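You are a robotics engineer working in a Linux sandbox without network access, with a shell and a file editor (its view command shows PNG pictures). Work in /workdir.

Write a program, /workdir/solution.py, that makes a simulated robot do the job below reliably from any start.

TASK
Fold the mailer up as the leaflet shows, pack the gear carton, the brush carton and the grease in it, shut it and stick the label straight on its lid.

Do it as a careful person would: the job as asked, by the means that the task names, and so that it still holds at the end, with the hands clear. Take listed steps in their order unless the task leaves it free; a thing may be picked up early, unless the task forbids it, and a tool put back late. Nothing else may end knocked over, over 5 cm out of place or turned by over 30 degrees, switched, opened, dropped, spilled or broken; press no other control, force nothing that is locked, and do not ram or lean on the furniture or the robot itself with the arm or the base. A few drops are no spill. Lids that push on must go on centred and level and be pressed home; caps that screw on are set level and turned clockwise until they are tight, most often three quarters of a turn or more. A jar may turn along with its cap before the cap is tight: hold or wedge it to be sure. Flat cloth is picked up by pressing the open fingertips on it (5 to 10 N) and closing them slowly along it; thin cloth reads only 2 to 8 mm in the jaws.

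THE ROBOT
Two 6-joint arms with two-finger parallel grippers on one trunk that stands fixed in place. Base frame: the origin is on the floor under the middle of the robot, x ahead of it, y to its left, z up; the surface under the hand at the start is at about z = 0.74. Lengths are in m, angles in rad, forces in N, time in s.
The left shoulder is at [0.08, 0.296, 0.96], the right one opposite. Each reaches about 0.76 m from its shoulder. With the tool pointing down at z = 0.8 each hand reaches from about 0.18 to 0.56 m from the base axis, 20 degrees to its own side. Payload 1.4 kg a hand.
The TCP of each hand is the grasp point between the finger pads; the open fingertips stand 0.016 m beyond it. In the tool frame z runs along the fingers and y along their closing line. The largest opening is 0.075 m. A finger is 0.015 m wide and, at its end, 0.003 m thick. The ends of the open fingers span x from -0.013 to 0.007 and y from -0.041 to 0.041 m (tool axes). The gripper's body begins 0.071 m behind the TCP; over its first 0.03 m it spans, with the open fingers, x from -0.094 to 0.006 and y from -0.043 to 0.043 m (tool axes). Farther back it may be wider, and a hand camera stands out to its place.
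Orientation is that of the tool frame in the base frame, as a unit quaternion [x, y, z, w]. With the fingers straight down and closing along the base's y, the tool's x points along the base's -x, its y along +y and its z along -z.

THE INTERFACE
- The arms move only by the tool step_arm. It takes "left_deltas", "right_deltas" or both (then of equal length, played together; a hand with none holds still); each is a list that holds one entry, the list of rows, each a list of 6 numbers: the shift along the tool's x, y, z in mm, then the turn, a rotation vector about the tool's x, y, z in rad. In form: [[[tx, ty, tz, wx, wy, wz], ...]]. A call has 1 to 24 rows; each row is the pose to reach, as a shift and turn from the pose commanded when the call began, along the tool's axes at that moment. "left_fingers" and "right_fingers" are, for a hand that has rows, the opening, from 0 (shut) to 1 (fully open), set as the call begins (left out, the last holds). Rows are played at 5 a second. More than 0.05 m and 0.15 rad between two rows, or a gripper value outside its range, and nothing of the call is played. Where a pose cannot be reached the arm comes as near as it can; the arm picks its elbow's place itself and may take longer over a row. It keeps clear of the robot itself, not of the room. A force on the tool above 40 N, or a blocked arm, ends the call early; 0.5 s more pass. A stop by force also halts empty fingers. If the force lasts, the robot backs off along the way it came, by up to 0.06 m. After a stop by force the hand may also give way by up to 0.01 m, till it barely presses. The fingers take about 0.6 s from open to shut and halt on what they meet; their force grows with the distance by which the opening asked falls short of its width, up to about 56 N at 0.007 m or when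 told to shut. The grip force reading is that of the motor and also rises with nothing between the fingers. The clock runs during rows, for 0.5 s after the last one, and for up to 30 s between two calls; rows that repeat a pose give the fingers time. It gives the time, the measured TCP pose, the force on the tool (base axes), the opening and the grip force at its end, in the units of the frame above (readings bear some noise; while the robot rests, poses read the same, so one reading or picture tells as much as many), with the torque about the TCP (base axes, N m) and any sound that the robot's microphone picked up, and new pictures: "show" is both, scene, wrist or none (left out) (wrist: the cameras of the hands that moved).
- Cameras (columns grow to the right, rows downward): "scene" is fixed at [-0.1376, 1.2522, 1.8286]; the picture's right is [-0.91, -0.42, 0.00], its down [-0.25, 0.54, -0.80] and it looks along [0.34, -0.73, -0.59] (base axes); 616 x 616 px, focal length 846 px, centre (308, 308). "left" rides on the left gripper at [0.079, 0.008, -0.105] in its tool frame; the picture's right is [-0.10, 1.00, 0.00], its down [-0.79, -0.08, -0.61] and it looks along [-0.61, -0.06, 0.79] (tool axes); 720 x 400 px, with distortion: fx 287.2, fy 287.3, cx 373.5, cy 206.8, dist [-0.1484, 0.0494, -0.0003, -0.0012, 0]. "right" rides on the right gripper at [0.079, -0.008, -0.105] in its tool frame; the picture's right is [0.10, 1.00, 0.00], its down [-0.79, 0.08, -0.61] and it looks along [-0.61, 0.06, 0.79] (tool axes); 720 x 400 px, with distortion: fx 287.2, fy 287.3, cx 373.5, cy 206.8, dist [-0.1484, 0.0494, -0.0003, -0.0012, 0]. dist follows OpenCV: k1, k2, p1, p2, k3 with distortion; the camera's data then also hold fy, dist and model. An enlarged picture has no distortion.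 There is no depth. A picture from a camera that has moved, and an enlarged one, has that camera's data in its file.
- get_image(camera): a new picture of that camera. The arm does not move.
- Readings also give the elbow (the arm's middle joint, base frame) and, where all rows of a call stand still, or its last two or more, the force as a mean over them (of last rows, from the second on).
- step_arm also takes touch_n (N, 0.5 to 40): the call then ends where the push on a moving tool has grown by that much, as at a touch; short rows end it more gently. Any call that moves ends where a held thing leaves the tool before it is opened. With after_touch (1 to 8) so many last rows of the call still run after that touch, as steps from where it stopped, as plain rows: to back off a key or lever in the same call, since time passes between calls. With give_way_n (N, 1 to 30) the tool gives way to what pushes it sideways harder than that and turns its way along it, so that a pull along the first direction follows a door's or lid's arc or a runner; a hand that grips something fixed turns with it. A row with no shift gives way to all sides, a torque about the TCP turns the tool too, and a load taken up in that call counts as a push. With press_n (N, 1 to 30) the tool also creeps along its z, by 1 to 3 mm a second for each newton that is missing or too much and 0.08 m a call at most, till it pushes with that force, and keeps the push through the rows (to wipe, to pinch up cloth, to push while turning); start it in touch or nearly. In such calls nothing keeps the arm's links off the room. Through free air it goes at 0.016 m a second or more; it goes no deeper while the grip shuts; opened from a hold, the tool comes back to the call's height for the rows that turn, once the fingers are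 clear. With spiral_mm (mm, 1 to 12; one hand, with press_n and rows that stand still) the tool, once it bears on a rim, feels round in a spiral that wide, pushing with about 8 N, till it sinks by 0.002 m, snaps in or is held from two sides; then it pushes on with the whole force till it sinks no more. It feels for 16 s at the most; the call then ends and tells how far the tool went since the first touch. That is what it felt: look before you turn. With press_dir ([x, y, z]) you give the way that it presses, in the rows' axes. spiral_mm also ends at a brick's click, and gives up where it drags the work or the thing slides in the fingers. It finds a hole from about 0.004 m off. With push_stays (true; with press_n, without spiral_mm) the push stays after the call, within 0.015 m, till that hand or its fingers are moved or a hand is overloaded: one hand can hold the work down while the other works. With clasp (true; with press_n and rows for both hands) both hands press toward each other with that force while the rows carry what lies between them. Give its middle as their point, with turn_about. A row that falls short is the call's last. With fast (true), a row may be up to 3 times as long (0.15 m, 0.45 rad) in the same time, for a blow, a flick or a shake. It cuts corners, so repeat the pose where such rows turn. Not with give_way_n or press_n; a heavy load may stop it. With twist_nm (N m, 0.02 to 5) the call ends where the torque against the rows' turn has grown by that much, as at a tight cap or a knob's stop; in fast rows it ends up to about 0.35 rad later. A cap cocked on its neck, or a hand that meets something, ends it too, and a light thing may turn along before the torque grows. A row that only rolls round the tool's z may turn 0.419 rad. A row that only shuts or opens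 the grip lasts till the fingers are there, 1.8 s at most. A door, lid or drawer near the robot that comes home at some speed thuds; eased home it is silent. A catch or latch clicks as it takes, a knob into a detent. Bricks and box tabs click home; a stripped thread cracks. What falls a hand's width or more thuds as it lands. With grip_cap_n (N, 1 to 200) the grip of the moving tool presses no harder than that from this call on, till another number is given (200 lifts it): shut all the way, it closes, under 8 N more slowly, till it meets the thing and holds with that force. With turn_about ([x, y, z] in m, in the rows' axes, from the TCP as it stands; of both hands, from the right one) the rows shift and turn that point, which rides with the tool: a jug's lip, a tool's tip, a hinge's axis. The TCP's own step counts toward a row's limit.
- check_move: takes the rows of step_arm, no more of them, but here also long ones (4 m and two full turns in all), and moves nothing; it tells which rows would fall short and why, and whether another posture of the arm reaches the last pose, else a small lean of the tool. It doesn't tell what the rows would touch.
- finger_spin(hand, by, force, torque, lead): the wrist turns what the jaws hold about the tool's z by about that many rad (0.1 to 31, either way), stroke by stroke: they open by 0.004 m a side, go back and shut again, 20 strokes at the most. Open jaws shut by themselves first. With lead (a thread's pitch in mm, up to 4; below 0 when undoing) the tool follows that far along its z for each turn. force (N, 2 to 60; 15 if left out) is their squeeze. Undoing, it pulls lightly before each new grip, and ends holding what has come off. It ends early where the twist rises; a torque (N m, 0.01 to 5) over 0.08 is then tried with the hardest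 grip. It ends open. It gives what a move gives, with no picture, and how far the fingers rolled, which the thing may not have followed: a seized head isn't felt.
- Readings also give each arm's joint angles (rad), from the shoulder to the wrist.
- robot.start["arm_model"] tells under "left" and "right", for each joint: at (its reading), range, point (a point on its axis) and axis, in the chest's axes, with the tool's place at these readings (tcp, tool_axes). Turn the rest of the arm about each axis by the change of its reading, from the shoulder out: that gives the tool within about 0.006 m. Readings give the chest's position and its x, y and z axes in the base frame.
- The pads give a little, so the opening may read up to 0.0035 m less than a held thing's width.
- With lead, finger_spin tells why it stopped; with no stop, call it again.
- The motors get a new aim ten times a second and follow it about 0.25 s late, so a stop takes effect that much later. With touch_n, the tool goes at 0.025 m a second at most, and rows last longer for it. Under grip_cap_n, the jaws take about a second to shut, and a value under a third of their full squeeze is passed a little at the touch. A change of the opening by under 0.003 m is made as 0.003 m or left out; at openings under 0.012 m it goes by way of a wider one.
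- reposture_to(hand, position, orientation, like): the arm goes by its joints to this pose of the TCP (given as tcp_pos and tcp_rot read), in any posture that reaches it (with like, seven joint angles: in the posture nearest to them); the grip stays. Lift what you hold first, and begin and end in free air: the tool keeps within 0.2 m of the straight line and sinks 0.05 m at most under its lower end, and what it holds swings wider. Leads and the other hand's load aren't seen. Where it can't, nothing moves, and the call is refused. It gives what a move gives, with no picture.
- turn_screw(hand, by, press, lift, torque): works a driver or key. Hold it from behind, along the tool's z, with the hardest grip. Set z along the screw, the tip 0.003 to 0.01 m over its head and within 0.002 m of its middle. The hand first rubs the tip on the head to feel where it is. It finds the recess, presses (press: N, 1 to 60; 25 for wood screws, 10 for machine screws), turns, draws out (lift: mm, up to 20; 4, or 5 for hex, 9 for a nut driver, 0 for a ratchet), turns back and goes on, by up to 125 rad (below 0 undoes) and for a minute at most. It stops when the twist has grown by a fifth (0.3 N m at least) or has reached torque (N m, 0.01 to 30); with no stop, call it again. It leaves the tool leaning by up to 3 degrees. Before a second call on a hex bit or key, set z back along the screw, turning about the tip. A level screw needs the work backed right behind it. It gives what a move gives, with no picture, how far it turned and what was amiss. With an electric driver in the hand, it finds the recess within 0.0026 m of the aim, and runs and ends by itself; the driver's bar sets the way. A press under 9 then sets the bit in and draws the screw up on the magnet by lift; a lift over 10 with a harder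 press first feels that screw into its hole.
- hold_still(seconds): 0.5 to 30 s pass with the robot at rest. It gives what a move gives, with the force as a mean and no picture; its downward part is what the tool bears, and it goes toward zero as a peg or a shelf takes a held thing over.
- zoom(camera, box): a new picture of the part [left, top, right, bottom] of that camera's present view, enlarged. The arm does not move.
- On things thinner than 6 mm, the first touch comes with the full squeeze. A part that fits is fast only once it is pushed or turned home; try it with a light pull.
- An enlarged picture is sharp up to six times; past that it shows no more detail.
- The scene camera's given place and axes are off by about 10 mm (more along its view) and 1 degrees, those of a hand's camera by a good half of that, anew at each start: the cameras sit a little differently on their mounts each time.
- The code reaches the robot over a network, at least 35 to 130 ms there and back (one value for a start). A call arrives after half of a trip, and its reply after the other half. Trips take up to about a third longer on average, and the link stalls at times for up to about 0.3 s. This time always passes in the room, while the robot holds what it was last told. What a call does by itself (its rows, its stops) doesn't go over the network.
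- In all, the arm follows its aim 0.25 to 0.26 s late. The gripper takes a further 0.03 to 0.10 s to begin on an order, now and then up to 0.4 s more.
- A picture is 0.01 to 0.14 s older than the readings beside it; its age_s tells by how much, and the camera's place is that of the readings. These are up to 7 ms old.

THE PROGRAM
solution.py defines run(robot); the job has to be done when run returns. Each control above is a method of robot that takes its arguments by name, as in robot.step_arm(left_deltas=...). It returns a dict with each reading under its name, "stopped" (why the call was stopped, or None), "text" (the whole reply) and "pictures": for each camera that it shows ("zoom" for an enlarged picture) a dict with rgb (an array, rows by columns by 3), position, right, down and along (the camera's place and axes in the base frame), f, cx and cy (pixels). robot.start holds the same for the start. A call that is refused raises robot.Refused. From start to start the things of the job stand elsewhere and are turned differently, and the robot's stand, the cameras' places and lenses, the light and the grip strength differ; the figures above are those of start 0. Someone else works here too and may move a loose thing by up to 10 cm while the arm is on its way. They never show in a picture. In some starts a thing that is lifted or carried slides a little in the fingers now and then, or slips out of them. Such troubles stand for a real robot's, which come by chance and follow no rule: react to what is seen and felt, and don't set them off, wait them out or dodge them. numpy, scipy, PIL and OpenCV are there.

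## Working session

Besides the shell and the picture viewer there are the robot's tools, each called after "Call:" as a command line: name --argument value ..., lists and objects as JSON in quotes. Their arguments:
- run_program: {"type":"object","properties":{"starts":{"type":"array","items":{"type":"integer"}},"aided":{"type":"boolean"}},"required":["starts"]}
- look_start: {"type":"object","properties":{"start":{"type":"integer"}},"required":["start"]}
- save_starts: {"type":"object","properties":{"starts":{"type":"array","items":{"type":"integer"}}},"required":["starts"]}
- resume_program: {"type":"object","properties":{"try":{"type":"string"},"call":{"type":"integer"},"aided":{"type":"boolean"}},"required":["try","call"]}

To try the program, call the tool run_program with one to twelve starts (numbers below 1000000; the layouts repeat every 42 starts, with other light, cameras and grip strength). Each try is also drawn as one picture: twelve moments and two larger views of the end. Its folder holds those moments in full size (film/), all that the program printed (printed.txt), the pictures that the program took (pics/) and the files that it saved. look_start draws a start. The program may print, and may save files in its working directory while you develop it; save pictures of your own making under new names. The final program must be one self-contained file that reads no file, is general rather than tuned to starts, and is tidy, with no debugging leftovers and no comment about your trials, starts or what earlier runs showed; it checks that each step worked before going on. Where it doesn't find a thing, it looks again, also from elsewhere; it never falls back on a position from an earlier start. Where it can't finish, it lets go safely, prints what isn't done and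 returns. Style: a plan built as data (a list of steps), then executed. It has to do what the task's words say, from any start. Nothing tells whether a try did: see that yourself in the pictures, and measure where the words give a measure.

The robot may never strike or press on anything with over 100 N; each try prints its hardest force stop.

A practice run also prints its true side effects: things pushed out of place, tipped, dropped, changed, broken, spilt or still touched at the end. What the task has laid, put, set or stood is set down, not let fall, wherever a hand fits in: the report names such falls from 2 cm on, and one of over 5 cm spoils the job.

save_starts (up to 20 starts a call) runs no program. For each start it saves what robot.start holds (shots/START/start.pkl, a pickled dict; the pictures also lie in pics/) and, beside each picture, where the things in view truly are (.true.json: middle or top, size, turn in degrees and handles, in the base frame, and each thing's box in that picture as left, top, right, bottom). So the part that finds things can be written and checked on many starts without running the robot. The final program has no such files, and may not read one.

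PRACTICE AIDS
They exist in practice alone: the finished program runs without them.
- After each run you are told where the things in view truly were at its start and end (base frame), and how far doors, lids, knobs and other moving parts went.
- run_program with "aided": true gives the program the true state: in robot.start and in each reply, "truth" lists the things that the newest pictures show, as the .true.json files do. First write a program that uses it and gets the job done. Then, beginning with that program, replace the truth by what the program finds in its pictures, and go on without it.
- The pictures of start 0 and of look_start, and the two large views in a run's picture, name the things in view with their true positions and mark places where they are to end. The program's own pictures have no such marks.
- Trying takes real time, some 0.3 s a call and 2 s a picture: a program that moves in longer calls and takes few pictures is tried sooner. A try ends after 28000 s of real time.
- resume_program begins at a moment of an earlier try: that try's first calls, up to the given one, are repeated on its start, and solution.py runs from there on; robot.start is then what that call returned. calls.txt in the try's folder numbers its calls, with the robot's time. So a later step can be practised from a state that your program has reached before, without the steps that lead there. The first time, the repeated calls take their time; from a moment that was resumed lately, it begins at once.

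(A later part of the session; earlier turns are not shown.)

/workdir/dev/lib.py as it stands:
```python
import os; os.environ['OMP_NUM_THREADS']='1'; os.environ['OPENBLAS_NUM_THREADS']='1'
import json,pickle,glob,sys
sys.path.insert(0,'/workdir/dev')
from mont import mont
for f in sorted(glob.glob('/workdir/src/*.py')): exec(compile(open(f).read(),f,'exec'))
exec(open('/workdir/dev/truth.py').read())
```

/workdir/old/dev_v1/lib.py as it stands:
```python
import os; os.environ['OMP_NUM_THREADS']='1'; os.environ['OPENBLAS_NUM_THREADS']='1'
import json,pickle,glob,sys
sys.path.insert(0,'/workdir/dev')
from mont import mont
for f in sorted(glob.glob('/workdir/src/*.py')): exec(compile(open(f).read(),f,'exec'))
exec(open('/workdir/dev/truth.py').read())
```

```bash
cd /workdir && cat src/h_rehearse.py src/i_route.py dev/t22.py dev/rooms.py
```

```text
# ---------------------------------------------------------------- rehearsing moves
# A margin is the least clearance (m) that moves keep from everything, joints' ends included; below 0 they can't be made.

AMPLE = 0.022
FLOOR_CORNERS = np.array([(x, y, 0) for x in (-80, 80) for y in (-52, 52)]) * MM


def _card_points(spacing=6.0):
    points = {}
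    for name, (*_, outline) in PANELS.items():
        low, high = np.min(outline, 0), np.max(outline, 0)
        grid = np.mgrid[low[0] + 3:high[0]:spacing, low[1] + 3:high[1]:spacing].reshape(2, -1).T
        flat = np.vstack([grid[_inside(outline, grid)], outline, _edge_samples(outline, 4.0)[0]])
        points[name] = np.c_[flat, np.zeros(len(flat))] * MM
    return points


CARD_POINTS = _card_points()


def card_blocks(angles, box=np.eye(4)):
    return [Block(box @ frame, CARD_POINTS[name].min(0) - UP * CARD / 2, CARD_POINTS[name].max(0) + UP * CARD / 2)
            for name, frame in panel_frames(angles).items()]


def penalty(margin):
    return np.where(margin > 0, (1 - np.minimum(margin, AMPLE) / AMPLE) ** 2, np.inf)


class Thing:
    """Something on the bench, with its frame in the middle of its underside."""

    def __init__(self, frame, size):
        self.frame, self.size = frame, np.array(size)

    @property
    def block(self):
        return Block(self.frame, self.size * [-0.5, -0.5, 0], self.size * [0.5, 0.5, 1])

    @property
    def outline(self):
        corners = np.array([(-1, -1), (1, -1), (1, 1), (-1, 1)]) * self.size[:2] / 2
        points = np.vstack([corners, _edge_samples(corners, 0.015)[0]])
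        return apply(self.frame, np.c_[points, np.zeros(len(points))])


class Room:
    """The arms and what stands round them."""

    def __init__(self, arms):
        self.arms = arms
        self.edge, self.leaflet, self.feeder, self.items = 0.0, None, None, {}

    @property
    def blocks(self):
        blocks = TRUNK + ([self.feeder.block] if self.feeder else [])
        if self.leaflet:
            depth, length, height = self.leaflet.size
            foot = self.leaflet.frame @ pose([-depth / 2, 0, 0], turn([0, 20 * DEG, 0]))
            blocks = blocks + [Block(foot, (0, -length / 2, 0), (depth, length / 2, height))]
        return blocks

    def gaps(self, balls):
        """How clear of the room an arm stands; the fingers may come down to the bench."""
        above = (balls[:, :ARM_BALLS + len(PALM), 2] - balls[:, :ARM_BALLS + len(PALM), 3]).min(1) - BENCH + 0.008
        return np.minimum(least_gaps(self.blocks, balls[:, 2:]), above)

    def postures(self, name, tips):
        """Joints for fingertip poses, with their margin to the joints' ends."""
        arm = self.arms[name]
        q = arm.linkage.joints(tips)
        return q, 0.15 * (arm.linkage.leeway(q - arm.errors[:6]) - 0.07)


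class Rehearsal:
    """Moves laid out as snapshots, to be tried with the box at many places at once."""
    CELL, HALF = 0.003, 130

    def __init__(self, moves, angles=None, support=FLOOR_CORNERS):
        self.shots, self.support, self.fields = [], [support], {}
        tips, widths, lean = {}, {}, np.eye(4)
        for move in moves:
            count = max(len(path) for path in move.paths.values())
            widths, before, leant = {**widths, **move.fingers}, angles, lean
            angles, lean = angles and {**angles, **move.card}, lean if move.lean is None else move.lean
            for k in range(count):
                share = (k + 1) / count
                tips = {**tips, **{name: path[min(k, len(path) - 1)][0] for name, path in move.paths.items()}}
                if self.differs(tips, 0.008 if k == count - 1 else 0.025):
                    shape = angles and {name: before[name] + share * (angles[name] - before[name]) for name in angles}
                    self.shots.append((tips, widths, shape, blend(leant, lean, share)))
            self.support += [tip[:3, 3] for path in move.paths.values() for tip, push in path if tip[2, 3] < 0.01 and push[2] < -4]
        self.support, self.end = np.vstack(self.support), angles

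    def differs(self, tips, least):
        last = self.shots[-1][0] if self.shots else {}
        return any(name not in last or np.abs(tip - last[name]).max(0) @ [0.04, 0.04, 0.04, 1] > least for name, tip in tips.items())

    def margins(self, room, boxes):
        """The margins with the box frame at each of these poses, loose things aside."""
        margin = ((boxes[:, 0, :3] @ self.support.T).min(1) + boxes[:, 0, 3] - room.edge + 0.012) if self.end else np.ones(len(boxes))
        shots = [self.shots[k] for k in sorted(range(len(self.shots)), key=lambda k: k % 4)]
        tests = [partial(self.reach_margins, room, shot[0]) for shot in shots]
        tests += [partial(self.footprint_margins, thing) for thing in (room.feeder, room.leaflet) if thing and self.end]
        for test in tests + [partial(self.bulk_margins, room, *shot) for shot in shots]:
            alive = np.flatnonzero(margin > 0)
            if len(alive):
                margin[alive] = np.minimum(margin[alive], test(boxes[alive]))
        return margin

    @staticmethod
    def reach_margins(room, tips, boxes):
        return np.min([room.postures(name, boxes @ tip)[1] for name, tip in tips.items()], 0)

    @staticmethod
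    def bulk_margins(room, tips, widths, shape, lean, boxes):
        blocks = [block for block in card_blocks(shape, lean) if block.top > 0.03] if shape else []
        gaps, arms = [], []
        for name, tip in tips.items():
            linkage = room.arms[name].linkage
            balls = linkage.balls(linkage.joints(boxes @ tip), hand_balls(widths.get(name, 0.0)))
            wrist = balls[:, 4:ARM_BALLS].copy()
            wrist[..., :3] = (wrist[..., :3] - boxes[:, None, :3, 3]) @ boxes[:, :3, :3]
            gaps += [room.gaps(balls), least_gaps(blocks, wrist)]
            arms.append(balls[:, 3:])
        if len(arms) == 2:
            gaps += [ball_gaps(a[:, :ARM_BALLS - 3], b) for a, b in (arms, arms[::-1])]
        return np.min(gaps, 0)

    def footprint_margins(self, thing, boxes):
        """Margins between a thing on the bench and all that the card and the hands sweep at its height."""
        height = min(thing.size[2], 0.08) + 0.008
        key = round(height, 2)
        if key not in self.fields:
            free = np.ones((2 * self.HALF,) * 2, np.uint8)
            for tips, widths, shape, lean in self.shots:
                for name, frame in (panel_frames(shape) if shape else {}).items():
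                    points = apply(lean @ frame, CARD_POINTS[name])
                    free[self.cells(*points[points[:, 2] < height, :2].T)] = 0
                for name, tip in tips.items():
                    balls = placed(hand_balls(widths.get(name, 0.0)), tip[None, :3, 3], tip[None, :3, :3])[0]
                    balls = balls[balls[:, 2] - balls[:, 3] < height]
                    for row, column, radius in zip(*self.cells(*balls[:, :2].T), balls[:, 3] / self.CELL + 1.5):
                        cv2.circle(free, (int(column), int(row)), int(radius), 0, -1)
            free = cv2.morphologyEx(free, cv2.MORPH_OPEN, np.ones((3, 3), np.uint8))
            self.fields[key] = (2 * cv2.distanceTransform(free, cv2.DIST_L2, 5) - 1) * self.CELL
        places = (thing.outline @ [1, 1j, 0] - (boxes[:, :2, 3] @ [1, 1j])[:, None]) * (boxes[:, 0, :2] @ [1, 1j])[:, None]
        return self.fields[key][self.cells(places.real, places.imag)].min(1)

    def cells(self, x, y):
        return tuple(np.clip(v / self.CELL + self.HALF + 0.5, 0, 2 * self.HALF - 1).astype(int) for v in (y, x))


# ---------------------------------------------------------------- where on the bench each phase is done
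# The hands reach each fold only with the mailer at certain places, so it is carried about between the phases.

Grip = namedtuple("Grip", "cast hold")
Leg = namedtuple("Leg", "grip boxes")
Stop = namedtuple("Stop", "legs grip box")
SET_ASIDE_COST = 3.0


def after(angles, moves):
    """The crease angles that these moves leave."""
    for move in moves:
        angles = {**angles, **move.card}
    return angles


def rehearse(grip, steps, angles, support=FLOOR_CORNERS):
    """A rehearsal of taking a hold, doing these steps and letting go."""
    seen = grip.cast.angles(angles)
    moves = grip.hold.take(seen) if grip.hold else []
    for step in steps:
        moves += step.moves(after(seen, moves))
    moves += grip.hold.leave(after(seen, moves)) if grip.hold else []
    return Rehearsal(grip.cast.moves(moves), angles, support)


class Router:
    """Finds the cheapest way through the phases on a grid of places round the box's present one."""
    STRIDE = np.array([0.02, 0.02, 7.5 * DEG])

    def __init__(self, room, phases, box, angles, lay_options):
        self.room, self.phases = room, phases
        here = np.r_[box[:2, 3], heading(box)]
        low = np.minimum(np.ceil(([0.24, -0.2] - here[:2]) / 0.02), 0).astype(int)
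        high = np.maximum(np.floor(([0.58, 0.26] - here[:2]) / 0.02), 0).astype(int)
        cells = np.moveaxis(np.mgrid[low[0]:high[0] + 1, low[1]:high[1] + 1, :48], 0, -1)
        self.boxes, self.start = flat_poses(here + cells * self.STRIDE), (-low[0], -low[1], 0)
        self.layers, self.rehearsals = [], []
        for phase in phases:
            items = room.items if phase.loose_items else {}
            ways = {grip: rehearse(grip, phase.steps(grip, lay_options), angles, phase.support) for grip in phase.grips(lay_options)}
            carries = {grip: rehearse(grip, [], angles, FLOOR_CORNERS / 2) for grip in phase.carriers}
            self.rehearsals.append((ways, carries))
            self.layers.append([{grip: self.margins(rehearsal, items) for grip, rehearsal in group.items()} for group in (ways, carries)])
            angles = next(iter(ways.values())).end

    def margins(self, rehearsal, items):
        """Maps of the margin to the room, and to each loose item."""
        boxes = self.boxes.reshape(-1, 4, 4)
        maps = {None: rehearsal.margins(self.room, boxes)}
        alive = maps[None] > 0
        for name, item in items.items():
            maps[name] = np.ones(len(boxes))
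            if alive.any():
                maps[name][alive] = rehearsal.footprint_margins(item, boxes[alive])
        return {name: values.reshape(self.boxes.shape[:3]) for name, values in maps.items()}

    @staticmethod
    def spread(value, toll):
        """From each cell, the least cost of carrying the box on to any cell and paying the value there."""
        cost = np.where(np.isfinite(toll), value + toll, np.inf)
        while True:
            less = np.minimum(cost, minimum_filter(cost, 3, mode=("nearest", "nearest", "wrap")) + toll)
            if (less == cost).all():
                return cost
            cost = less

    def descend(self, cost, final, cell):
        cells = [cell]
        while cost[cells[-1]] < final[cells[-1]]:
            near = cells[-1] + np.mgrid[-1:2, -1:2, -1:2].reshape(3, -1).T
            near[:, 2] %= cost.shape[2]
            near = near[((near >= 0) & (near < cost.shape)).all(1)]
            cells.append(tuple(near[cost[tuple(near.T)].argmin()]))
        return cells

    def solve(self, aside):
        """Cost and stops of the best way, with these items out of it."""
        def cost_of(maps):
            return penalty(np.min([values for name, values in maps.items() if name not in aside], 0))

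        value, trail = np.zeros(self.boxes.shape[:3]), []
        for phase, (ways, carries) in reversed(list(zip(self.phases, self.layers))):
            doing = {grip: 4 * cost_of(maps) + phase.dislike(grip) for grip, maps in ways.items()}
            values, rounds = [value + np.min(list(doing.values()), 0)], []
            tolls = {grip: 0.02 + 0.3 * cost_of(maps) for grip, maps in carries.items()}
            for _ in range(phase.regrips if tolls else 0):
                costs = {grip: self.spread(values[-1], toll) for grip, toll in tolls.items()}
                totals = {grip: cost + 3 * tolls[grip] + (0.2 if grip in ways else grip.hold.effort) for grip, cost in costs.items()}
                rounds.append((costs, totals))
                values.append(np.min([values[-1], *totals.values()], 0))
            trail.append((doing, values, rounds, tolls))
            value = values[-1]
        cell, stops = self.start, []
        if not np.isfinite(value[cell]):
            return np.inf, None
        for doing, values, rounds, tolls in reversed(trail):
            legs = []
            for before, (costs, totals) in reversed(list(zip(values, rounds))):
                grip = min(totals, key=lambda grip: totals[grip][cell])
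                if totals[grip][cell] < before[cell]:
                    cells = self.descend(costs[grip], before + tolls[grip], cell)
                    legs.append(Leg(grip, [self.boxes[cell] for cell in cells]))
                    cell = cells[-1]
            stops.append(Stop(legs, min(doing, key=lambda grip: doing[grip][cell]), self.boxes[cell]))
        return value[self.start], stops

    def best(self, must_move=()):
        """The stops, and the items that have to be set aside for them."""
        names = [name for name in self.room.items if name not in must_move]
        least, stops = self.solve(self.room.items)
        best = (least + SET_ASIDE_COST * len(names), stops, tuple(self.room.items))
        for count in range(len(names)):
            for extra in combinations(names, count):
                if least + SET_ASIDE_COST * count < best[0] - 0.5:
                    cost, stops = self.solve(tuple(must_move) + extra)
                    best = min(best, (cost + SET_ASIDE_COST * count, stops, tuple(must_move) + extra), key=lambda way: way[0])
        return best
exec(open('/workdir/dev/rooms.py').read())
Step=namedtuple('Step','moves')
class Ph:
    def __init__(s,name,sides,holds,steps,carriers=(),items=True,support=FLOOR_CORNERS):
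        s.name,s.sides,s.holds,s._steps,s.loose_items,s.support=name,sides,holds,steps,items,support
        s.carriers=[Grip(c,h) for c in CASTS for h in carriers]; s.regrips=3 if name=='loosen' else 1
    def grips(s,o): return [Grip(c,h) for c in CASTS if c.side in s.sides for h in s.holds]
    def steps(s,g,o): return [Step(f) for f in (s._steps(g) if callable(s._steps) else s._steps)]
    def dislike(s,g): return 0
B2=(1,-1); ears=[lambda a:ear_moves(a,'front'),lambda a:ear_moves(a,'back')]; roll=lambda a:roll_side_moves(a)+seat_moves()+leave_side_moves()
place=LID_TOP@pose([0.02,-0.04,0])
PH=[Ph('loosen',B2,BRIDGES,lambda g:[lambda a:loosen_moves(a,g.hold)],BRIDGES,support=np.vstack([FLOOR_CORNERS,[[0,-.1,0],[0,.2,0]]])),
 Ph('front',B2,[FLOOR_PIN],[front_moves],BRIDGES),Ph('back',B2,[FLAP_PIN],[back_moves],BRIDGES+[WALL_PINCH]),
 Ph('earsR',(1,),[WALL_PINCH],ears,[WALL_PINCH]),Ph('earsL',(-1,),[WALL_PINCH],ears,[WALL_PINCH]),
 Ph('sideL',(-1,),[WALL_PINCH],[raise_side_moves,square_back_moves,roll],[WALL_PINCH]),Ph('sideR',(1,),[WALL_PINCH],[raise_side_moves,roll],[WALL_PINCH]),
 Ph('pack',B2,[None],[lambda a:sum([put_moves(hand_at(x,-4,9,(90,20,0)),0.056,80) for x in(-49,0,49)],[])],[WALL_PINCH]),
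 Ph('wingR',(1,),[TUCK_PINCH],[wing_moves],[WALL_PINCH],False),Ph('wingL',(-1,),[TUCK_PINCH],[wing_moves,bend_tuck_moves],(),False),
 Ph('lower',B2,[None],[lower_lid_moves],(),False),Ph('tuck',B2,[BACKSTOP],[curl_tuck_moves,tuck_in_moves],(),False),Ph('press',B2,[None],[press_lid_moves],(),False),
 Ph('lay',B2,[None],[lambda a:lay_label_moves(place,0)],(),False)]
PH[7].grips=lambda o:[Grip(c,None) for c in CASTS if c.worker=='left']
def P(b): return f"({b[0,3]*100:.0f},{b[1,3]*100:.0f},{wrap(heading(b)+np.pi/2)/DEG:.0f})"
def gname(g): return g.cast.hand(HOLDER)[0].upper()+'+-'[g.cast.side<0]+({id(BRIDGES[0]):'A',id(BRIDGES[1]):'B',id(WALL_PINCH):'w'}.get(id(g.hold),''))
if __name__=='__main__':
 for n in map(int,sys.argv[1:]):
    room,B,L=true_room(n); t=time.time(); R=Router(room,PH,B,{k:0.0 for k in CREASES},None); t1=time.time(); cost,stops,aside=R.best(); t2=time.time()
    print(n,P(B),f'edge {room.edge:.2f} cost {cost:.1f}',[a[:2] for a in aside],f'{t1-t:.0f}+{t2-t1:.0f}s',end=' ')
    if stops is None: print('NONE',[(p.name,int(sum((m[None]>0).sum() for m in l[0].values()))) for p,l in zip(PH,R.layers)]); continue
    for p,s,(ways,_) in zip(PH,stops,R.rehearsals):
        m=ways[s.grip].margins(room,s.box[None])[0]*1e3
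        print(''.join(f'{gname(l.grip)}>{P(l.boxes[-1])} ' for l in s.legs)+(f'{p.name}{gname(s.grip) if p.name in("loosen","front","back") else ""}:{m:.0f} ' if m<15 or s.legs else ''),end='')
    print(flush=True)
exec(open('/workdir/dev/lib.py').read()); import time
LEAF=pickle.load(open('/workdir/dev/leaf.pkl','rb'))
SIZES={'gear carton':(0.056,0.04,0.02),'brush carton':(0.05,0.034,0.018),'grease':(0.042,0.042,0.02)}
def true_room(n):
    st=pickle.load(open(f'/workdir/shots/{n}/start.pkl','rb')); th=true_things(n); room=Room({h:Arm(h,st) for h in HANDS}); a,d,lo,hi,cnt,ea,ex=LEAF[n%42]
    if n%42==13: a,d=-2*DEG,0.655
    room.edge=ex if cnt>100 else 0.19 if d>0.63 else 0.14
    room.leaflet=Thing(flat_pose(0,0,a,BENCH)@pose([d+0.075,0.03,0]),(0.15,0.56,0.3))
    T=lambda t:flat_pose(*t['centre'][:2],t['yaw']*DEG,BENCH)
    room.items={k:Thing(T(th[k]),s) for k,s in SIZES.items()}
    l=th['label']; label=T(l)@pose([0,-0.04,0.0752]); room.feeder=Thing(T(l)@pose([0,0.0425,0]),(0.12,0.118,0.075))
    if 'label feeder' in th: assert np.abs(room.feeder.frame[:2,3]-th['label feeder']['centre'][:2]).max()<0.003,n
    return room,true_box(th),label
```

```bash
cd /workdir && cat old/e_calib.py old/src_v1/g_fold.py dev/harness.py dev/job.py dev/build.sh dev/truth.py dev/lib.py
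```

```text
# ---------------------------------------------------------------- getting to know the arms

def hand_hull(width=0.0):
    """Corner points of the hand in the fingertip frame."""
    points = []
    for s in (1, -1):
        for x0, x1, thick, z in ((-5, 6, 2.5, 0), (-36, 8, 6, -30), (-52, 8, 14, -48), (-95, 8, 24, -66),
                                 (-95, 8, 24, -87)):
            points += [(x, s * (width / MM / 2 + thick), z) for x in (x0, x1)]
        points += [(x, s * 45, z) for x in (-95, 8) for z in (-87, -117)]
        points += [(x, s * 28, z) for x in (62, 100) for z in (-103, -143)]
        points += [(x, s * 35, -240) for x in (-80, -10)]
    return np.array(points) * MM


def park_pose(arm):
    return pose([0.25, 0.40 * arm.side, 0.95], tool_axes(-20 * arm.side))


def reachable(rig, name, path):
    try:
        rig.rows({name: path}, 0.04)
    except Failed:
        return False
    return True


def sight_blank(rig, survey, camera):
    """Take a picture and, if it shows the flat blank, add it to the survey."""
    view = rig.look(camera)
    frame = survey.scene if camera == "scene" else rig.arms[camera].tip @ rig.arms[camera].camera
    found = lock_on_blank(view, frame, survey.blank())
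    if found:
        survey.add(camera, *found)
    return found is not None


def viewing_poses(arm, blank):
    """Varied poses of a hand from which its camera sees much of the blank, with their joints."""
    random = np.random.default_rng(0)
    rim, hull, found = apply(blank, RIM_POINTS), hand_hull(), []
    for _ in range(1500):
        place = random.uniform([0.24, -0.08, 0.83], [0.52, 0.26, 0.90]) * [1, arm.side, 1]
        radial = np.degrees(np.arctan2(*(place - arm.chain.point[0])[1::-1]))
        axes = tool_axes(radial + random.uniform(-100, 100), random.uniform(0, 50), radial + random.uniform(-140, 140))
        tip = pose(place, axes)
        local = apply(inverse(tip @ arm.camera), rim)
        x, y = (local[:, :2] / np.maximum(local[:, 2:], 1e-3)).T
        seen = (np.abs(x) < 1.3) & (y > -0.7) & (y < 0.55) & (np.abs(x) > 0.6 * y)
        corners = apply(tip, hull)
        if seen.mean() > 0.55 and corners[:, 2].min() > 0.825 and corners[:, 0].max() < 0.58 \
                and corners[:, 0].min() > 0.17:
            q, margin = arm.joints_for(tip, arm.q)
            if margin > 0.15:
                found.append((tip, q))
        if len(found) == 90:
            break
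    return found


def calibrate(rig, survey, name, pictures):
    """Look at the blank from the poses that tell most about this arm's errors."""
    arm = rig.arms[name]
    first = HANDS.index(name) * len(ERROR_MEAN)
    candidates = viewing_poses(arm, survey.blank())
    noise = np.array([6e-4] * 3 + [1.5e-3] * 3)
    slopes = [arm.camera_model(q)[1] / noise[:, None] for _, q in candidates]
    while pictures and candidates:
        covariance = survey.covariance[first:, first:][:len(ERROR_MEAN), :len(ERROR_MEAN)]
        gains = [np.linalg.slogdet(np.eye(6) + s @ covariance @ s.T)[1] for s in slopes]
        for k in np.argsort(gains)[::-1]:
            tip = candidates[k][0]
            middle = blend(arm.aim, tip, 0.5)
            middle[2, 3] += max(0.0, 0.85 - apply(middle, hand_hull())[:, 2].min())
            if reachable(rig, name, [middle, tip]):
                break
        else:
            return
        del candidates[k], slopes[k]
        rig.move({name: [middle, tip]}, 0.04, {name: 0.0}, rest=2)
        if sight_blank(rig, survey, name):
            survey.solve()
            pictures -= 1


def park(rig, names=HANDS):
    """Lift the hands and take them to their sides."""
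    paths = {}
    for name in names:
        arm = rig.arms[name]
        goal = park_pose(arm)
        for rise in (0.90, 0.87, 0.84, 0.0):
            lifted = arm.aim.copy()
            lifted[2, 3] = max(lifted[2, 3], rise)
            paths[name] = [lifted, goal]
            if reachable(rig, name, paths[name]):
                break
    rig.move(paths, 0.04)


def first_survey(rig):
    """Find the blank in the first pictures."""
    views = {camera: View(picture) for camera, picture in rig.robot.start["pictures"].items()}
    survey = Survey(rig.arms, views["scene"].frame)
    for camera, view in sorted(views.items(), key=lambda item: item[0] != "scene"):
        found = lock_on_blank(view, view.frame)
        if found:
            if not survey.places:
                survey.new_place(view.frame @ inverse(found[0]))
            survey.add(camera, *found)
    survey.solve()
    return survey


# ---------------------------------------------------------------- folding

BRIDGE = (-90, 32, 0)
CORNER = (6, 0)


class Move:
    """Paths of the hands in the box frame, with the pace and the options to play them by."""

    def __init__(self, paths, pace=0.03, fingers=None, dwell=0.0, exact=False, firm=False, **options):
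        self.paths = {name: waypoints(path) for name, path in paths.items()}
        self.pace, self.fingers, self.dwell, self.options = pace, fingers, dwell, options
        self.exact, self.firm = exact, firm


def to_world(job, path):
    """A path of poses, or poses with pushes, from the box frame to the base frame."""
    return [(job.box @ tip, job.box[:3, :3] @ push) for tip, push in waypoints(path)]


def go(job, paths, pace=0.03, fingers=None, **options):
    return job.rig.move({name: to_world(job, path) for name, path in paths.items()}, pace, fingers, **options)


def play(job, moves):
    for move in moves:
        go(job, move.paths, move.pace, move.fingers, **move.options)
        if move.exact:
            for name, path in move.paths.items():
                finish_push(job, name, *path[-1])
        if move.firm:
            for name in move.paths:
                arm = job.rig.arms[name]
                if np.linalg.norm((arm.aim - arm.tip)[:3, 3]) > 0.012:
                    raise Failed(f"the {name} hand slid off")
        if move.dwell:
            job.rig.wait(move.dwell)
        job.rep('.', *move.paths)


def finish_push(job, name, tip, push):
    """Get the fingers right to the end of a push."""
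    arm, way, aim = job.rig.arms[name], unit(push), tip
    for _ in range(3):
        short = (tip - inverse(job.box) @ arm.tip)[:3, 3] @ way
        if abs(short) < 0.8 * MM:
            break
        aim = pose(np.clip(short, -0.006, 0.006) * way) @ aim
        go(job, {name: (aim, push)})


def raised(tip, rise):
    return pose(tip[:3, 3] + UP * rise * MM, tip[:3, :3])


def shifted(tip, side, x, y, z):
    return pose(np.array([side * x, y, z]) * MM) @ tip


def press(newtons):
    return np.array([0.0, 0.0, -newtons])


def slack(path):
    return [tip for tip, _ in path]


def spring_back(peak):
    return 0.6 * (peak - 8)


def grip_bridge(job, name, side, x):
    """Pinch the card between two slots, with the fingertips' corners in the slots."""
    arm = job.rig.arms[name]
    down = hand_at(side, x + 0.8, 0, 2, BRIDGE, CORNER)
    go(job, {name: [raised(down, 70), raised(down, 8)]}, fingers={name: 0.055})
    offset = np.zeros(3)
    for _ in range(3):
        aim = pose(offset) @ down
        go(job, {name: [raised(aim, 6), aim, (aim, press(6))]}, 0.005)
        miss = (down - inverse(job.box) @ arm.tip)[:3, 3] * [1, 1, 0]
        job.rep('bridge', name)
        if abs(miss[0]) < 1.5 * MM:
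            break
        offset += miss
    go(job, {name: (aim, press(6))}, fingers={name: 0.0}, grip_cap_n=35, rest=8)
    job.rep('pinched', name)
    if not 0.031 < arm.width < 0.037:
        raise Failed("the fingers missed the slots")
    job.grip = hand_at(side, x + 0.8, 0, 0.5, BRIDGE, CORNER)
    go(job, {name: job.grip})


def tilted(y, angle):
    """The box tilted about a line on the bench that runs across it."""
    return hinge(np.array([0, y * MM, -CARD / 2]), [1, 0, 0], angle * DEG)


def arc(angles, crease, side, contact, first, last, force=0.0, grip=0.0):
    """Path that folds a crease from one angle to another by pushing on a panel.
    While the panel is low, a push toward the crease keeps its edge from sliding down the finger."""
    panel, spot, edge, stances = contact
    path = []
    for angle in np.linspace(first, last, int(np.ceil(abs(last - first) / 8)) + 1):
        frame = panel_frames({**angles, crease: angle})[panel]
        axes = [np.interp(angle, list(stances), values) for values in zip(*stances.values())]
        inward = np.cross(frame[:3, :3] @ np.r_[PANELS[crease][2], 0], frame[:3, 2])
        push = force * frame[:3, 2] + grip * max(np.cos(angle * DEG), 0) * inward
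        path.append((behind(frame, panel, side, spot, edge, axes), push))
    return path


def bear_down(name, tip, newtons):
    """Build up a press in stages, so that a hand that finds nothing under it doesn't run far."""
    return [Move({name: (tip, press(force))}, 0.006, firm=True) for force in np.linspace(5, newtons, 1 + round(newtons / 10))]


def hold_down(name, tip, width, newtons=15):
    """Pin the card to the bench with both fingertips."""
    return [Move({name: [raised(tip, 80), raised(tip, 8)]}, fingers={name: width * MM}, grip_cap_n=200),
            Move({name: tip}, 0.006, rest=0)] + bear_down(name, tip, newtons)


def lift_off(name, tip, rise=80):
    return [Move({name: [tip, raised(tip, 8)]}, 0.006), Move({name: raised(tip, rise)})]


import sys,types,hashlib
def register():
    for nm in ('<run_path>','__main__','builtins_sol'):
        if nm=='__main__' and __name__=='__main__': continue
        m=types.ModuleType(nm); m.__dict__.update(globals()); sys.modules[nm]=m
class Spy:
    def __init__(s,robot,n=0):
        s._r=robot; s.n=n; s.start=robot.start; s.Refused=robot.Refused; s.truth={}; s.log=[]; s.seen(robot.start)
    def seen(s,r):
        s.now={t['name']:t for t in r.get('truth',[])}; s.truth.update(s.now); s.t=r.get('t',getattr(s,'t',0))
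    def __getattr__(s,name):
        def call(**kw):
            r=getattr(s._r,name)(**kw); s.n+=1; s.seen(r)
            s.log.append((s.n,name,{k:v for k,v in r.items() if k not in('pictures','text','truth')},{k:v for k,v in s.now.items()}))
            if r.get('stopped'): say('   !!',s.n,r['stopped'][:60])
            for line in r['text'].split('\n'):
                if 'sound' in line or 'heard' in line or 'click' in line or 'thud' in line or 'reach' in line: say('   >>',s.n,line[:150])
            return r
        return call
    def __reduce__(s): return (type(None),())
    def angles(s,*names):
        a={NAMES[k]:t['now'] for k,t in s.now.items() if k in NAMES}
        return ' '.join(f"{''.join(w[0] for w in k.split()) if ' ' in k else k}={v:.0f}" for k,v in a.items() if (k in names if names else abs(v)>1.5))
def say(*a):
    with open('log.txt','a') as f: print(*a,file=f)
def save(tag,spy,state):
    register(); pickle.dump(state,open(f'ck_{spy.n}.pkl','wb')); say(f'## ck {tag} call {spy.n} t {spy.t}')
def load(path):
    register(); return pickle.load(open(path,'rb'))
def begin(robot):
    """calibrated rig, cached per start"""
    spy=Spy(robot); rig=Rig(spy)
    key='/workdir/dev/cache/'+hashlib.md5(np.array(robot.start['pictures']['scene']['position']).tobytes()).hexdigest()[:8]+'.pkl'
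    if os.path.exists(key):
        survey=load(key)
        for h in HANDS: rig.arms[h].mount=survey.arms[h].mount; rig.arms[h].set_errors(survey.arms[h].errors); rig.arms[h].resync()
        survey.arms=rig.arms; park(rig)
    else:
        survey=first_survey(rig); park(rig); sight_blank(rig,survey,'scene'); survey.solve()
        if getattr(robot,'fake',0)==1: return spy,rig,survey
        for h in HANDS: calibrate(rig,survey,h,12); park(rig,[h])
        register(); pickle.dump(survey,open('cache_'+os.path.basename(key),'wb'))
    return spy,rig,survey
def scene_zoom(rig,survey,centre,size):
    v=View(rig.robot.start['pictures']['scene']) if not hasattr(survey,'sv') else survey.sv
    uv=v.project(np.array([centre]),survey.scene)[0]; h=v.f[0]*size/2/np.linalg.norm(survey.scene[:3,3]-centre)
    h=max(h,52); uv=np.clip(uv,h,616-h)
    return rig.zoom('scene',[uv[0]-h,uv[1]-h,uv[0]+h,uv[1]+h])
def axes(facing,pitch=0,roll=0):
    """pitch: tips towards facing; roll: tips towards the left of facing"""
    return turn(UP*facing*DEG)@np.diag([-1.,1,-1])@turn([-roll*DEG,0,0])@turn([0,-pitch*DEG,0])
class Lab:
    def __init__(s,robot):
        s.spy,s.rig,s.survey=begin(robot); s.B=s.survey.blank(); s.L,s.R=s.rig.arms['left'],s.rig.arms['right']
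    def at(s,x,y,z,facing,pitch=0,roll=0,off=0,ox=0):
        return s.B@pose(np.array([x,y,z])*MM-[0,0,CARD/2],axes(facing+90,pitch,roll))@pose([-ox*MM,-off*MM,0])
    def F(s,*f): return s.B[:3,:3]@np.array(f,float)
    def loc(s,a,off=0,ox=0): return apply(inverse(s.B),apply(a.tip,[ox*MM,off*MM,0]))*1e3+[0,0,1.4]
    def rep(s,tag,a,off=0,ox=0): say(tag,s.loc(a,off,ox).round(1),'w',round(a.width*1e3,1),'F',(s.B[:3,:3].T@a.force).round(1),s.spy.angles(),'| box',s.drift())
    def drift(s):
        if 'mailer' not in s.spy.now: return None
        T=inverse(s.B)@true_box(s.spy.now); return np.r_[T[:2,3]*1e3,heading(T)/DEG].round(1)
    def relook(s,cam):
        s.survey.new_place(s.B); ok=sight_blank(s.rig,s.survey,cam); s.survey.solve(); s.B=s.survey.blank(); say('relook',ok,s.drift())
import re

class Job:
    def __init__(s,robot):
        s.spy,s.rig,s.survey=begin(robot); s.box=s.survey.blank(); s.angles={n:0.0 for n in CREASES}
        s.gauge=s.box@inverse(true_box(s.spy.truth)); s.grip=None; s.held={}
    def tbox(s):
        th=s.spy.now
        if 'mailer' not in th: return None
        keep={n:t for n,t in th.items() if n=='mailer' or NAMES.get(n) in('front','back','left outer','right outer')}
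        if len(keep)<3: 
            T=flat_pose(*th['mailer']['centre'][:2],th['mailer']['yaw']*DEG,0.7414)
        else: T=true_box(keep)
        T=s.gauge@T; T[2,3]=BENCH+CARD/2; return T
    def look(s,*a):
        if 'DRY' in globals(): return
        s.rig.look('scene')
        T=s.tbox()
        if T is not None: s.box=T
        for n,t in s.spy.truth.items():
            if n in NAMES: s.angles[NAMES[n]]=t['now']
    def rep(s,tag,*hands):
        out=[tag]
        if 'DRY' in globals(): return say(tag,DRY.report())
        for h in hands:
            a=s.rig.arms[h]; out+=[h[0].upper(),(apply(inverse(s.box),a.tip[:3,3])*1e3+[0,0,1.4]).round().astype(int),'m',(s.box[:3,:3].T@(a.aim-a.tip)[:3,3]*1e3).round().astype(int),'F',(s.box[:3,:3].T@a.force).round(1),'w',round(a.width*1e3,1),round(s.rig.reply[h+'_gripper_force'])]
        out+=['raw',[round(np.linalg.norm(s.rig.reply[h+'_force'])) for h in HANDS]]
        T=s.tbox()
        if T is not None:
            D=inverse(s.box)@T; m=s.spy.now['mailer']; out+=['| box',np.r_[D[:2,3]*1e3,heading(D)/DEG].round().astype(int),round(m['centre'][2]*1e3-741),m.get('tilt')]
        say(re.sub(r'\[ +','[',re.sub(' +',' ',' '.join(map(str,out)))),s.spy.angles())
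    def sync(s):
        if 'DRY' in globals(): return
        for n,t in s.spy.truth.items():
            if n in NAMES: s.angles[NAMES[n]]=t['now']
    def shot(s,size=0.4,z=0.05): scene_zoom(s.rig,s.survey,apply(s.box,[0,0,z]),size)
    def ck(s,tag):
        s.sync()
        r=s.rig.robot; rp=s.rig.reply; s.rig.robot=None; s.rig.reply=None; n=s.spy.n; s.n=n; s.view0=s.__dict__.get('view0') 
        register(); pickle.dump(s,open(f'ck_{tag}.pkl','wb')); s.rig.robot=r; s.rig.reply=rp; say(f'## ck {tag} call {n} t {s.spy.t}')
def start(robot,ck=None):
    global JOB
    JOB=start_(robot,ck); return JOB
def start_(robot,ck):
    if getattr(robot,'fake',0)==2 or robot.start['t']>0:
        job=load(ck); job.spy=Spy(robot,job.n); job.rig.robot=job.spy; job.rig.reply=robot.start
        if getattr(robot,'fake',0)==2: robot.adopt(job.rig)
        else:
            for h,a in job.rig.arms.items(): assert np.abs(a.read[:3,3]-robot.start[h+'_tcp_pos']).max()<0.002,'wrong call'
            for l in open(os.path.dirname(ck)+'/calls.txt'):
                if abs(float(l.split()[1])-robot.start['t'])<0.06 and (int(l.split()[0])<=job.n or job.spy.n<int(l.split()[0])-4): job.spy.n=int(l.split()[0])
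        return job
    job=Job(robot); job.survey.sv=View(robot.start['pictures']['scene']); return job
def boxpose(x,y,yaw): return flat_pose(x,y,(yaw-90)*DEG,BENCH+CARD/2)
def carry(job,A,W,rise=6):
    job.rig.move({A:[raised(job.box@job.grip,rise),raised(W@job.grip,rise),W@job.grip]},0.012); job.box=W; job.rep('moved',A)
def peek(job,*cams):
    for c in cams: job.rig.look(c); job.sync(); job.rep('seen '+c)
#!/bin/bash
cd /workdir; mkdir -p dev/cache; for f in runs/*/cache_*.pkl; do [ -f $f ] && mv $f dev/cache/${f##*cache_}; done
cat src/*.py dev/truth.py dev/harness.py dev/job.py $1 > solution.py; python3 -m py_compile solution.py

import json,pickle,os
np.set_printoptions(precision=2,suppress=True,linewidth=200)
def true_things(s):
    th={}
    for c in ['scene','left','right']:
        for t in json.load(open(f'/workdir/shots/{s%42}/pics/000_{c}.true.json'))['things']: th[t['name']]=t
    return th
NAMES={'mailer front wall':'front','mailer back wall':'back','mailer lid':'lid','mailer tuck flap':'tuck'}
for s_ in('left','right'):
    for a_,b_ in(('front ear',)*2,('back ear',)*2,('outer wall','outer'),('wall top','top'),('inner wall','inner'),('lid wing','wing')): NAMES[f'mailer {s_} {a_}']=f'{s_} {b_}'
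PIV={'front':(0,-56.5),'back':(0,56.5),'lid':(0,114.5),'tuck':(0,224.2)}
for g_,s_ in((1,'right'),(-1,'left')):
    for n_,p_ in {'front ear':(90,-86.2),'back ear':(90,86.15),'outer':(93.2,0),'top':(151.3,0),'inner':(158.1,0),'wing':(82.2,167.7)}.items(): PIV[s_+' '+n_]=(g_*p_[0],p_[1])
def true_box(th):
    A=[(0,0)];B=[th['mailer']['centre'][:2]]
    for n,t in th.items():
        if n in NAMES: A.append(PIV[NAMES[n]]);B.append(t['pivot'][:2])
    A=np.array(A)*MM;B=np.array(B); a=A-A.mean(0);b=B-B.mean(0)
    yaw=np.arctan2((a[:,0]*b[:,1]-a[:,1]*b[:,0]).sum(),(a*b).sum())
    T=flat_pose(0,0,yaw,0.7414); T[:2,3]=B.mean(0)-T[:2,:2]@A.mean(0); return T
def draw_rim(view,frame,S=2):
    im=cv2.resize(view.rgb[...,::-1],None,fx=S,fy=S,interpolation=cv2.INTER_CUBIC)
    for p in view.project(RIM_POINTS,frame):
        if np.isfinite(p).all() and abs(p).max()<3000: cv2.circle(im,tuple(np.round(((p+.5)*S-.5)*16).astype(int)),12,(255,0,255),-1,cv2.LINE_AA,4)
    return im
import os; os.environ['OMP_NUM_THREADS']='1'; os.environ['OPENBLAS_NUM_THREADS']='1'
import json,pickle,glob,sys
sys.path.insert(0,'/workdir/dev')
from mont import mont
for f in sorted(glob.glob('/workdir/src/*.py')): exec(compile(open(f).read(),f,'exec'))
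exec(open('/workdir/dev/truth.py').read())
```

```bash
cd /workdir && cat old/src_v1/h_walls.py old/src_v1/j_pack.py && ls old/dev_v1 | head -80 && ls runs | tail -30 && cat dev/t16.py dev/tops.py dev/mont.py
```

```text
def floor_hold(side):
    return hand_at(side, -30, 29, 3, (-90, 35, 0), CORNER)


def chain_hold(side):
    return hand_at(side, -190, 0, 3, (0, 15, 0), CORNER)


def front_moves(angles, side, peak):
    """The finger's flank pushes the wall's edge until the wall is steep, then the fingertips press it down."""
    name, now = WORKER[side], angles["front"]
    contact = ("front", (45, -104), (45, -113), {30: (90, 30, -22), 100: (90, 30, -5)})
    path = arc(angles, "front", side, contact, now, peak, 2.6, 3.0)
    first = shifted(path[0][0], side, 0, -8, -2)
    back = slack(arc(angles, "front", side, contact, peak - 6, spring_back(peak) - 15))
    return [Move({name: [raised(first, 70), raised(first, 8), first]}, fingers={name: 0.0}),
            Move({name: [path[0][0]] + path[:2]}, 0.005), Move({name: path[2:4]}, 0.006), Move({name: path[4:8]}, 0.006),
            Move({name: path[8:]}, 0.007, exact=True, dwell=3),
            Move({name: back + [raised(back[-1], 50)]}, 0.015)]


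def back_moves(angles, side, peak):
    """The finger lifts the tuck from its side, slides down the lid and presses the wall."""
    name, now = WORKER[side], angles["back"]
    stances = {27: (0, 10, 55), 90: (30, 10, 30), 150: (50, 0, 20)}
    tuck = ("tuck", (55, 242), (77, 242), stances)
    wall = ("back", (50, 102), (50, 102), stances)
    first = arc(angles, "back", side, tuck, now - 7, now - 7)[0][0]
    away = shifted(first, side, 45, 0, 10)
    rise = arc({**angles, "lid": 6}, "back", side, tuck, now, 92, 0.8)
    over = [arc({**angles, "lid": 3}, "back", side, ("lid", (50, y), (82, 222), stances), angle, angle, force)[0]
            for y, angle, force in ((185, 112, 1.0), (170, 124, 1.1), (145, 130, 1.4), (120, 133, 2.0))]
    over += arc(angles, "back", side, wall, 135, 135, 3.0) + arc(angles, "back", side, wall, peak, peak, 14)
    back = slack(arc(angles, "back", side, wall, peak - 6, 125))
    back += slack(arc(angles, "back", side, ("lid", (50, 185), (82, 222), stances), 112, spring_back(peak) - 15))
    return [Move({name: [raised(away, 60), away, first]}, fingers={name: 0.0}),
            Move({name: rise}, 0.018), Move({name: over[:-1]}, 0.014), Move({name: over[-1]}, 0.014, dwell=3),
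            Move({name: back + [shifted(back[-1], side, 60, 0, 20)]}, 0.02)]


# ---------------------------------------------------------------- packing

def item_grasp(item, facing, pitch):
    """Fingertip pose round a thing whose frame lies in the middle of its underside, x along its length."""
    return item @ pose([0, 0, 6 * MM], tool_axes(facing, pitch, facing))


def pick_moves(name, grasp, width):
    return [Move({name: [raised(grasp, 90), raised(grasp, 35)]}, fingers={name: min(width + 0.026, 0.075)}, grip_cap_n=200),
            Move({name: grasp}, 0.008),
            Move({name: grasp}, fingers={name: 0.0}, grip_cap_n=15, rest=6),
            Move({name: [raised(grasp, 15), raised(grasp, 100)]}, 0.02, carrying=True)]


def put_moves(name, grasp, width):
    return [Move({name: [raised(grasp, 95), raised(grasp, 15)]}, 0.02, carrying=True),
            Move({name: (grasp, press(1))}, 0.004, carrying=True),
            Move({name: grasp}, fingers={name: width + 0.008}, grip_cap_n=200, rest=2),
            Move({name: [raised(grasp, 25), raised(grasp, 95)]}, 0.015)]
base0.py
bot1.py
build.sh
cache
cal1.pkl
calx.pkl
coll.pkl
coll.py
coll2.pkl
coll3.pkl
dry.py
e1.py
e1_old.py
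e2.py
e_tilt.py
geo.py
harness.py
job.py
k0.py
kin.py
l.sh
last.sh
lay.py
leaf.pkl
lib.py
lib0.py
mont.py
outl.py
rect.py
survey.py
t1.py
t10.py
t12.py
t13.py
t14.py
t15.py
t16.py
t17.py
t18.py
t19.py
t2.py
t3.py
t4.py
t5.py
t6.py
t7.py
t8.py
t9.py
tops.py
truth.py
vis0.py
029_start25
030_start25
031_start25
032_start25
033_start25
034_start25
035_start25
036_start25
037_start25
038_start25
039_start25
040_start25
041_start25
042_start25
043_start25
044_start25
045_start25
046_start25
047_start25
048_start25
049_start25
050_start25
051_start25
052_start25
053_start25
054_start25
055_start25
056_start25
057_start25
058_start25
exec(open('/workdir/dev/tops.py').read().split("if __name__")[0])
def is_white(rgb): return (rgb.min(-1)>0.72*rgb.max(-1))&(rgb.max(-1)>110)
def best_line(mask,origin,cell,angles):
    r,c=np.nonzero(mask); p=np.c_[origin[0]+c*cell,origin[1]+r*cell]; best=(0,)
    for a in angles:
        d=p@[np.cos(a),np.sin(a)]; h=np.convolve(np.bincount((d/cell).astype(int).clip(0),minlength=5),[1,1,1],'same'); k=h.argmax()
        if h[k]>best[0]: on=np.abs(d/cell-k-.5)<1.5; best=(h[k],a,d[on].mean(),np.sort(p[on]@[-np.sin(a),np.cos(a)]))
    return best
out={}
for n in range(42):
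    st,v,th,B,fr=scene_fix(n); cell=0.002; o=(0.1,-0.6)
    rgb,seen=top_view(v,fr,BENCH,o,(600,370),cell); W=is_white(rgb)&seen; G=is_bench(rgb)&seen
    sh=lambda m,k:np.roll(m,-k,1)
    m=W&~sh(W,-1)&sh(W,2)&sh(W,4)&sh(G,-3)&sh(G,-6); m[:,:200]=0
    L=best_line(m,o,cell,np.radians(np.arange(-20,20,.5)))
    r=rgb[...,0]; ridge=(r>sh(r,3)+12)&(r>sh(r,-3)+20)&(r>=sh(r,1))&(r>=sh(r,-1))&sh(G,4)&sh(G,8)&sh(seen,-4)&~is_card(rgb); ridge[:,140:]=0
    E=best_line(ridge,o,cell,np.radians(np.arange(-20,20,.5)))
    print(n,'leaf',L[0],round(L[1]/DEG,1),round(L[2],3),L[3][[2,-3]].round(3),round(L[3][-3]-L[3][2],3),'edge',E[0],round(E[1]/DEG,1),round(E[2],3),'diff',round(L[2]-E[2],3))
    out[n]=(L[1],L[2],L[3][2],L[3][-3],E[0],E[1],E[2])
pickle.dump(out,open('/workdir/dev/leaf.pkl','wb'))
exec(open('/workdir/dev/lib.py').read())
def load_start(n): return pickle.load(open(f'/workdir/shots/{n}/start.pkl','rb'))
def scene_fix(n):
    st=load_start(n); v=View(st['pictures']['scene']); th=true_things(n); B=true_box(th)
    f=lock_on_blank(v,v.frame,B)
    return st,v,th,B,(B@f[0] if f else v.frame)
if __name__=='__main__':
  ims=[]
  for n in map(int,sys.argv[1:]):
    st,v,th,B,fr=scene_fix(n); cell=0.004
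    rgb,seen=top_view(v,fr,BENCH,(0.05,-0.62),(310,215),cell)
    im=np.ascontiguousarray((rgb*seen[...,None]).astype(np.uint8)[::-1,:,::-1])
    for x in (0.2,0.4,0.6,0.8): cv2.line(im,(int((x-.05)/cell),0),(int((x-.05)/cell),309),(0,255,255) if x==0.6 else (90,90,90),1)
    cv2.line(im,(0,309-155),(214,309-155),(90,90,90),1); cv2.putText(im,str(n),(3,14),0,0.5,(0,255,255),1)
    ims.append(im)
  while len(ims)%7: ims.append(0*ims[0])
  cv2.imwrite('/workdir/v/m1.png',np.vstack([np.hstack(ims[i:i+7]) for i in range(0,len(ims),7)]))
import sys,cv2,numpy as np
def mont(files,out,cols,scale=1.0,labels=None):
    ims=[cv2.imread(f) if isinstance(f,str) else f for f in files]
    h=max(i.shape[0] for i in ims); w=max(i.shape[1] for i in ims)
    rows=(len(ims)+cols-1)//cols
    M=np.zeros((rows*h,cols*w,3),np.uint8)
    for k,i in enumerate(ims):
        i=i.copy()
        if labels: cv2.putText(i,str(labels[k]),(5,25),0,0.8,(0,255,255),2)
        M[(k//cols)*h:(k//cols)*h+i.shape[0],(k%cols)*w:(k%cols)*w+i.shape[1]]=i
    if scale!=1: M=cv2.resize(M,None,fx=scale,fy=scale,interpolation=cv2.INTER_AREA if scale<1 else cv2.INTER_CUBIC)
    cv2.imwrite(out,M)
if __name__=='__main__':
    mont(sys.argv[4:],sys.argv[1],int(sys.argv[2]),float(sys.argv[3]),[f.split('/')[-1][:-4] if 'shots' not in f else f.split('/')[1] for f in sys.argv[4:]])
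```

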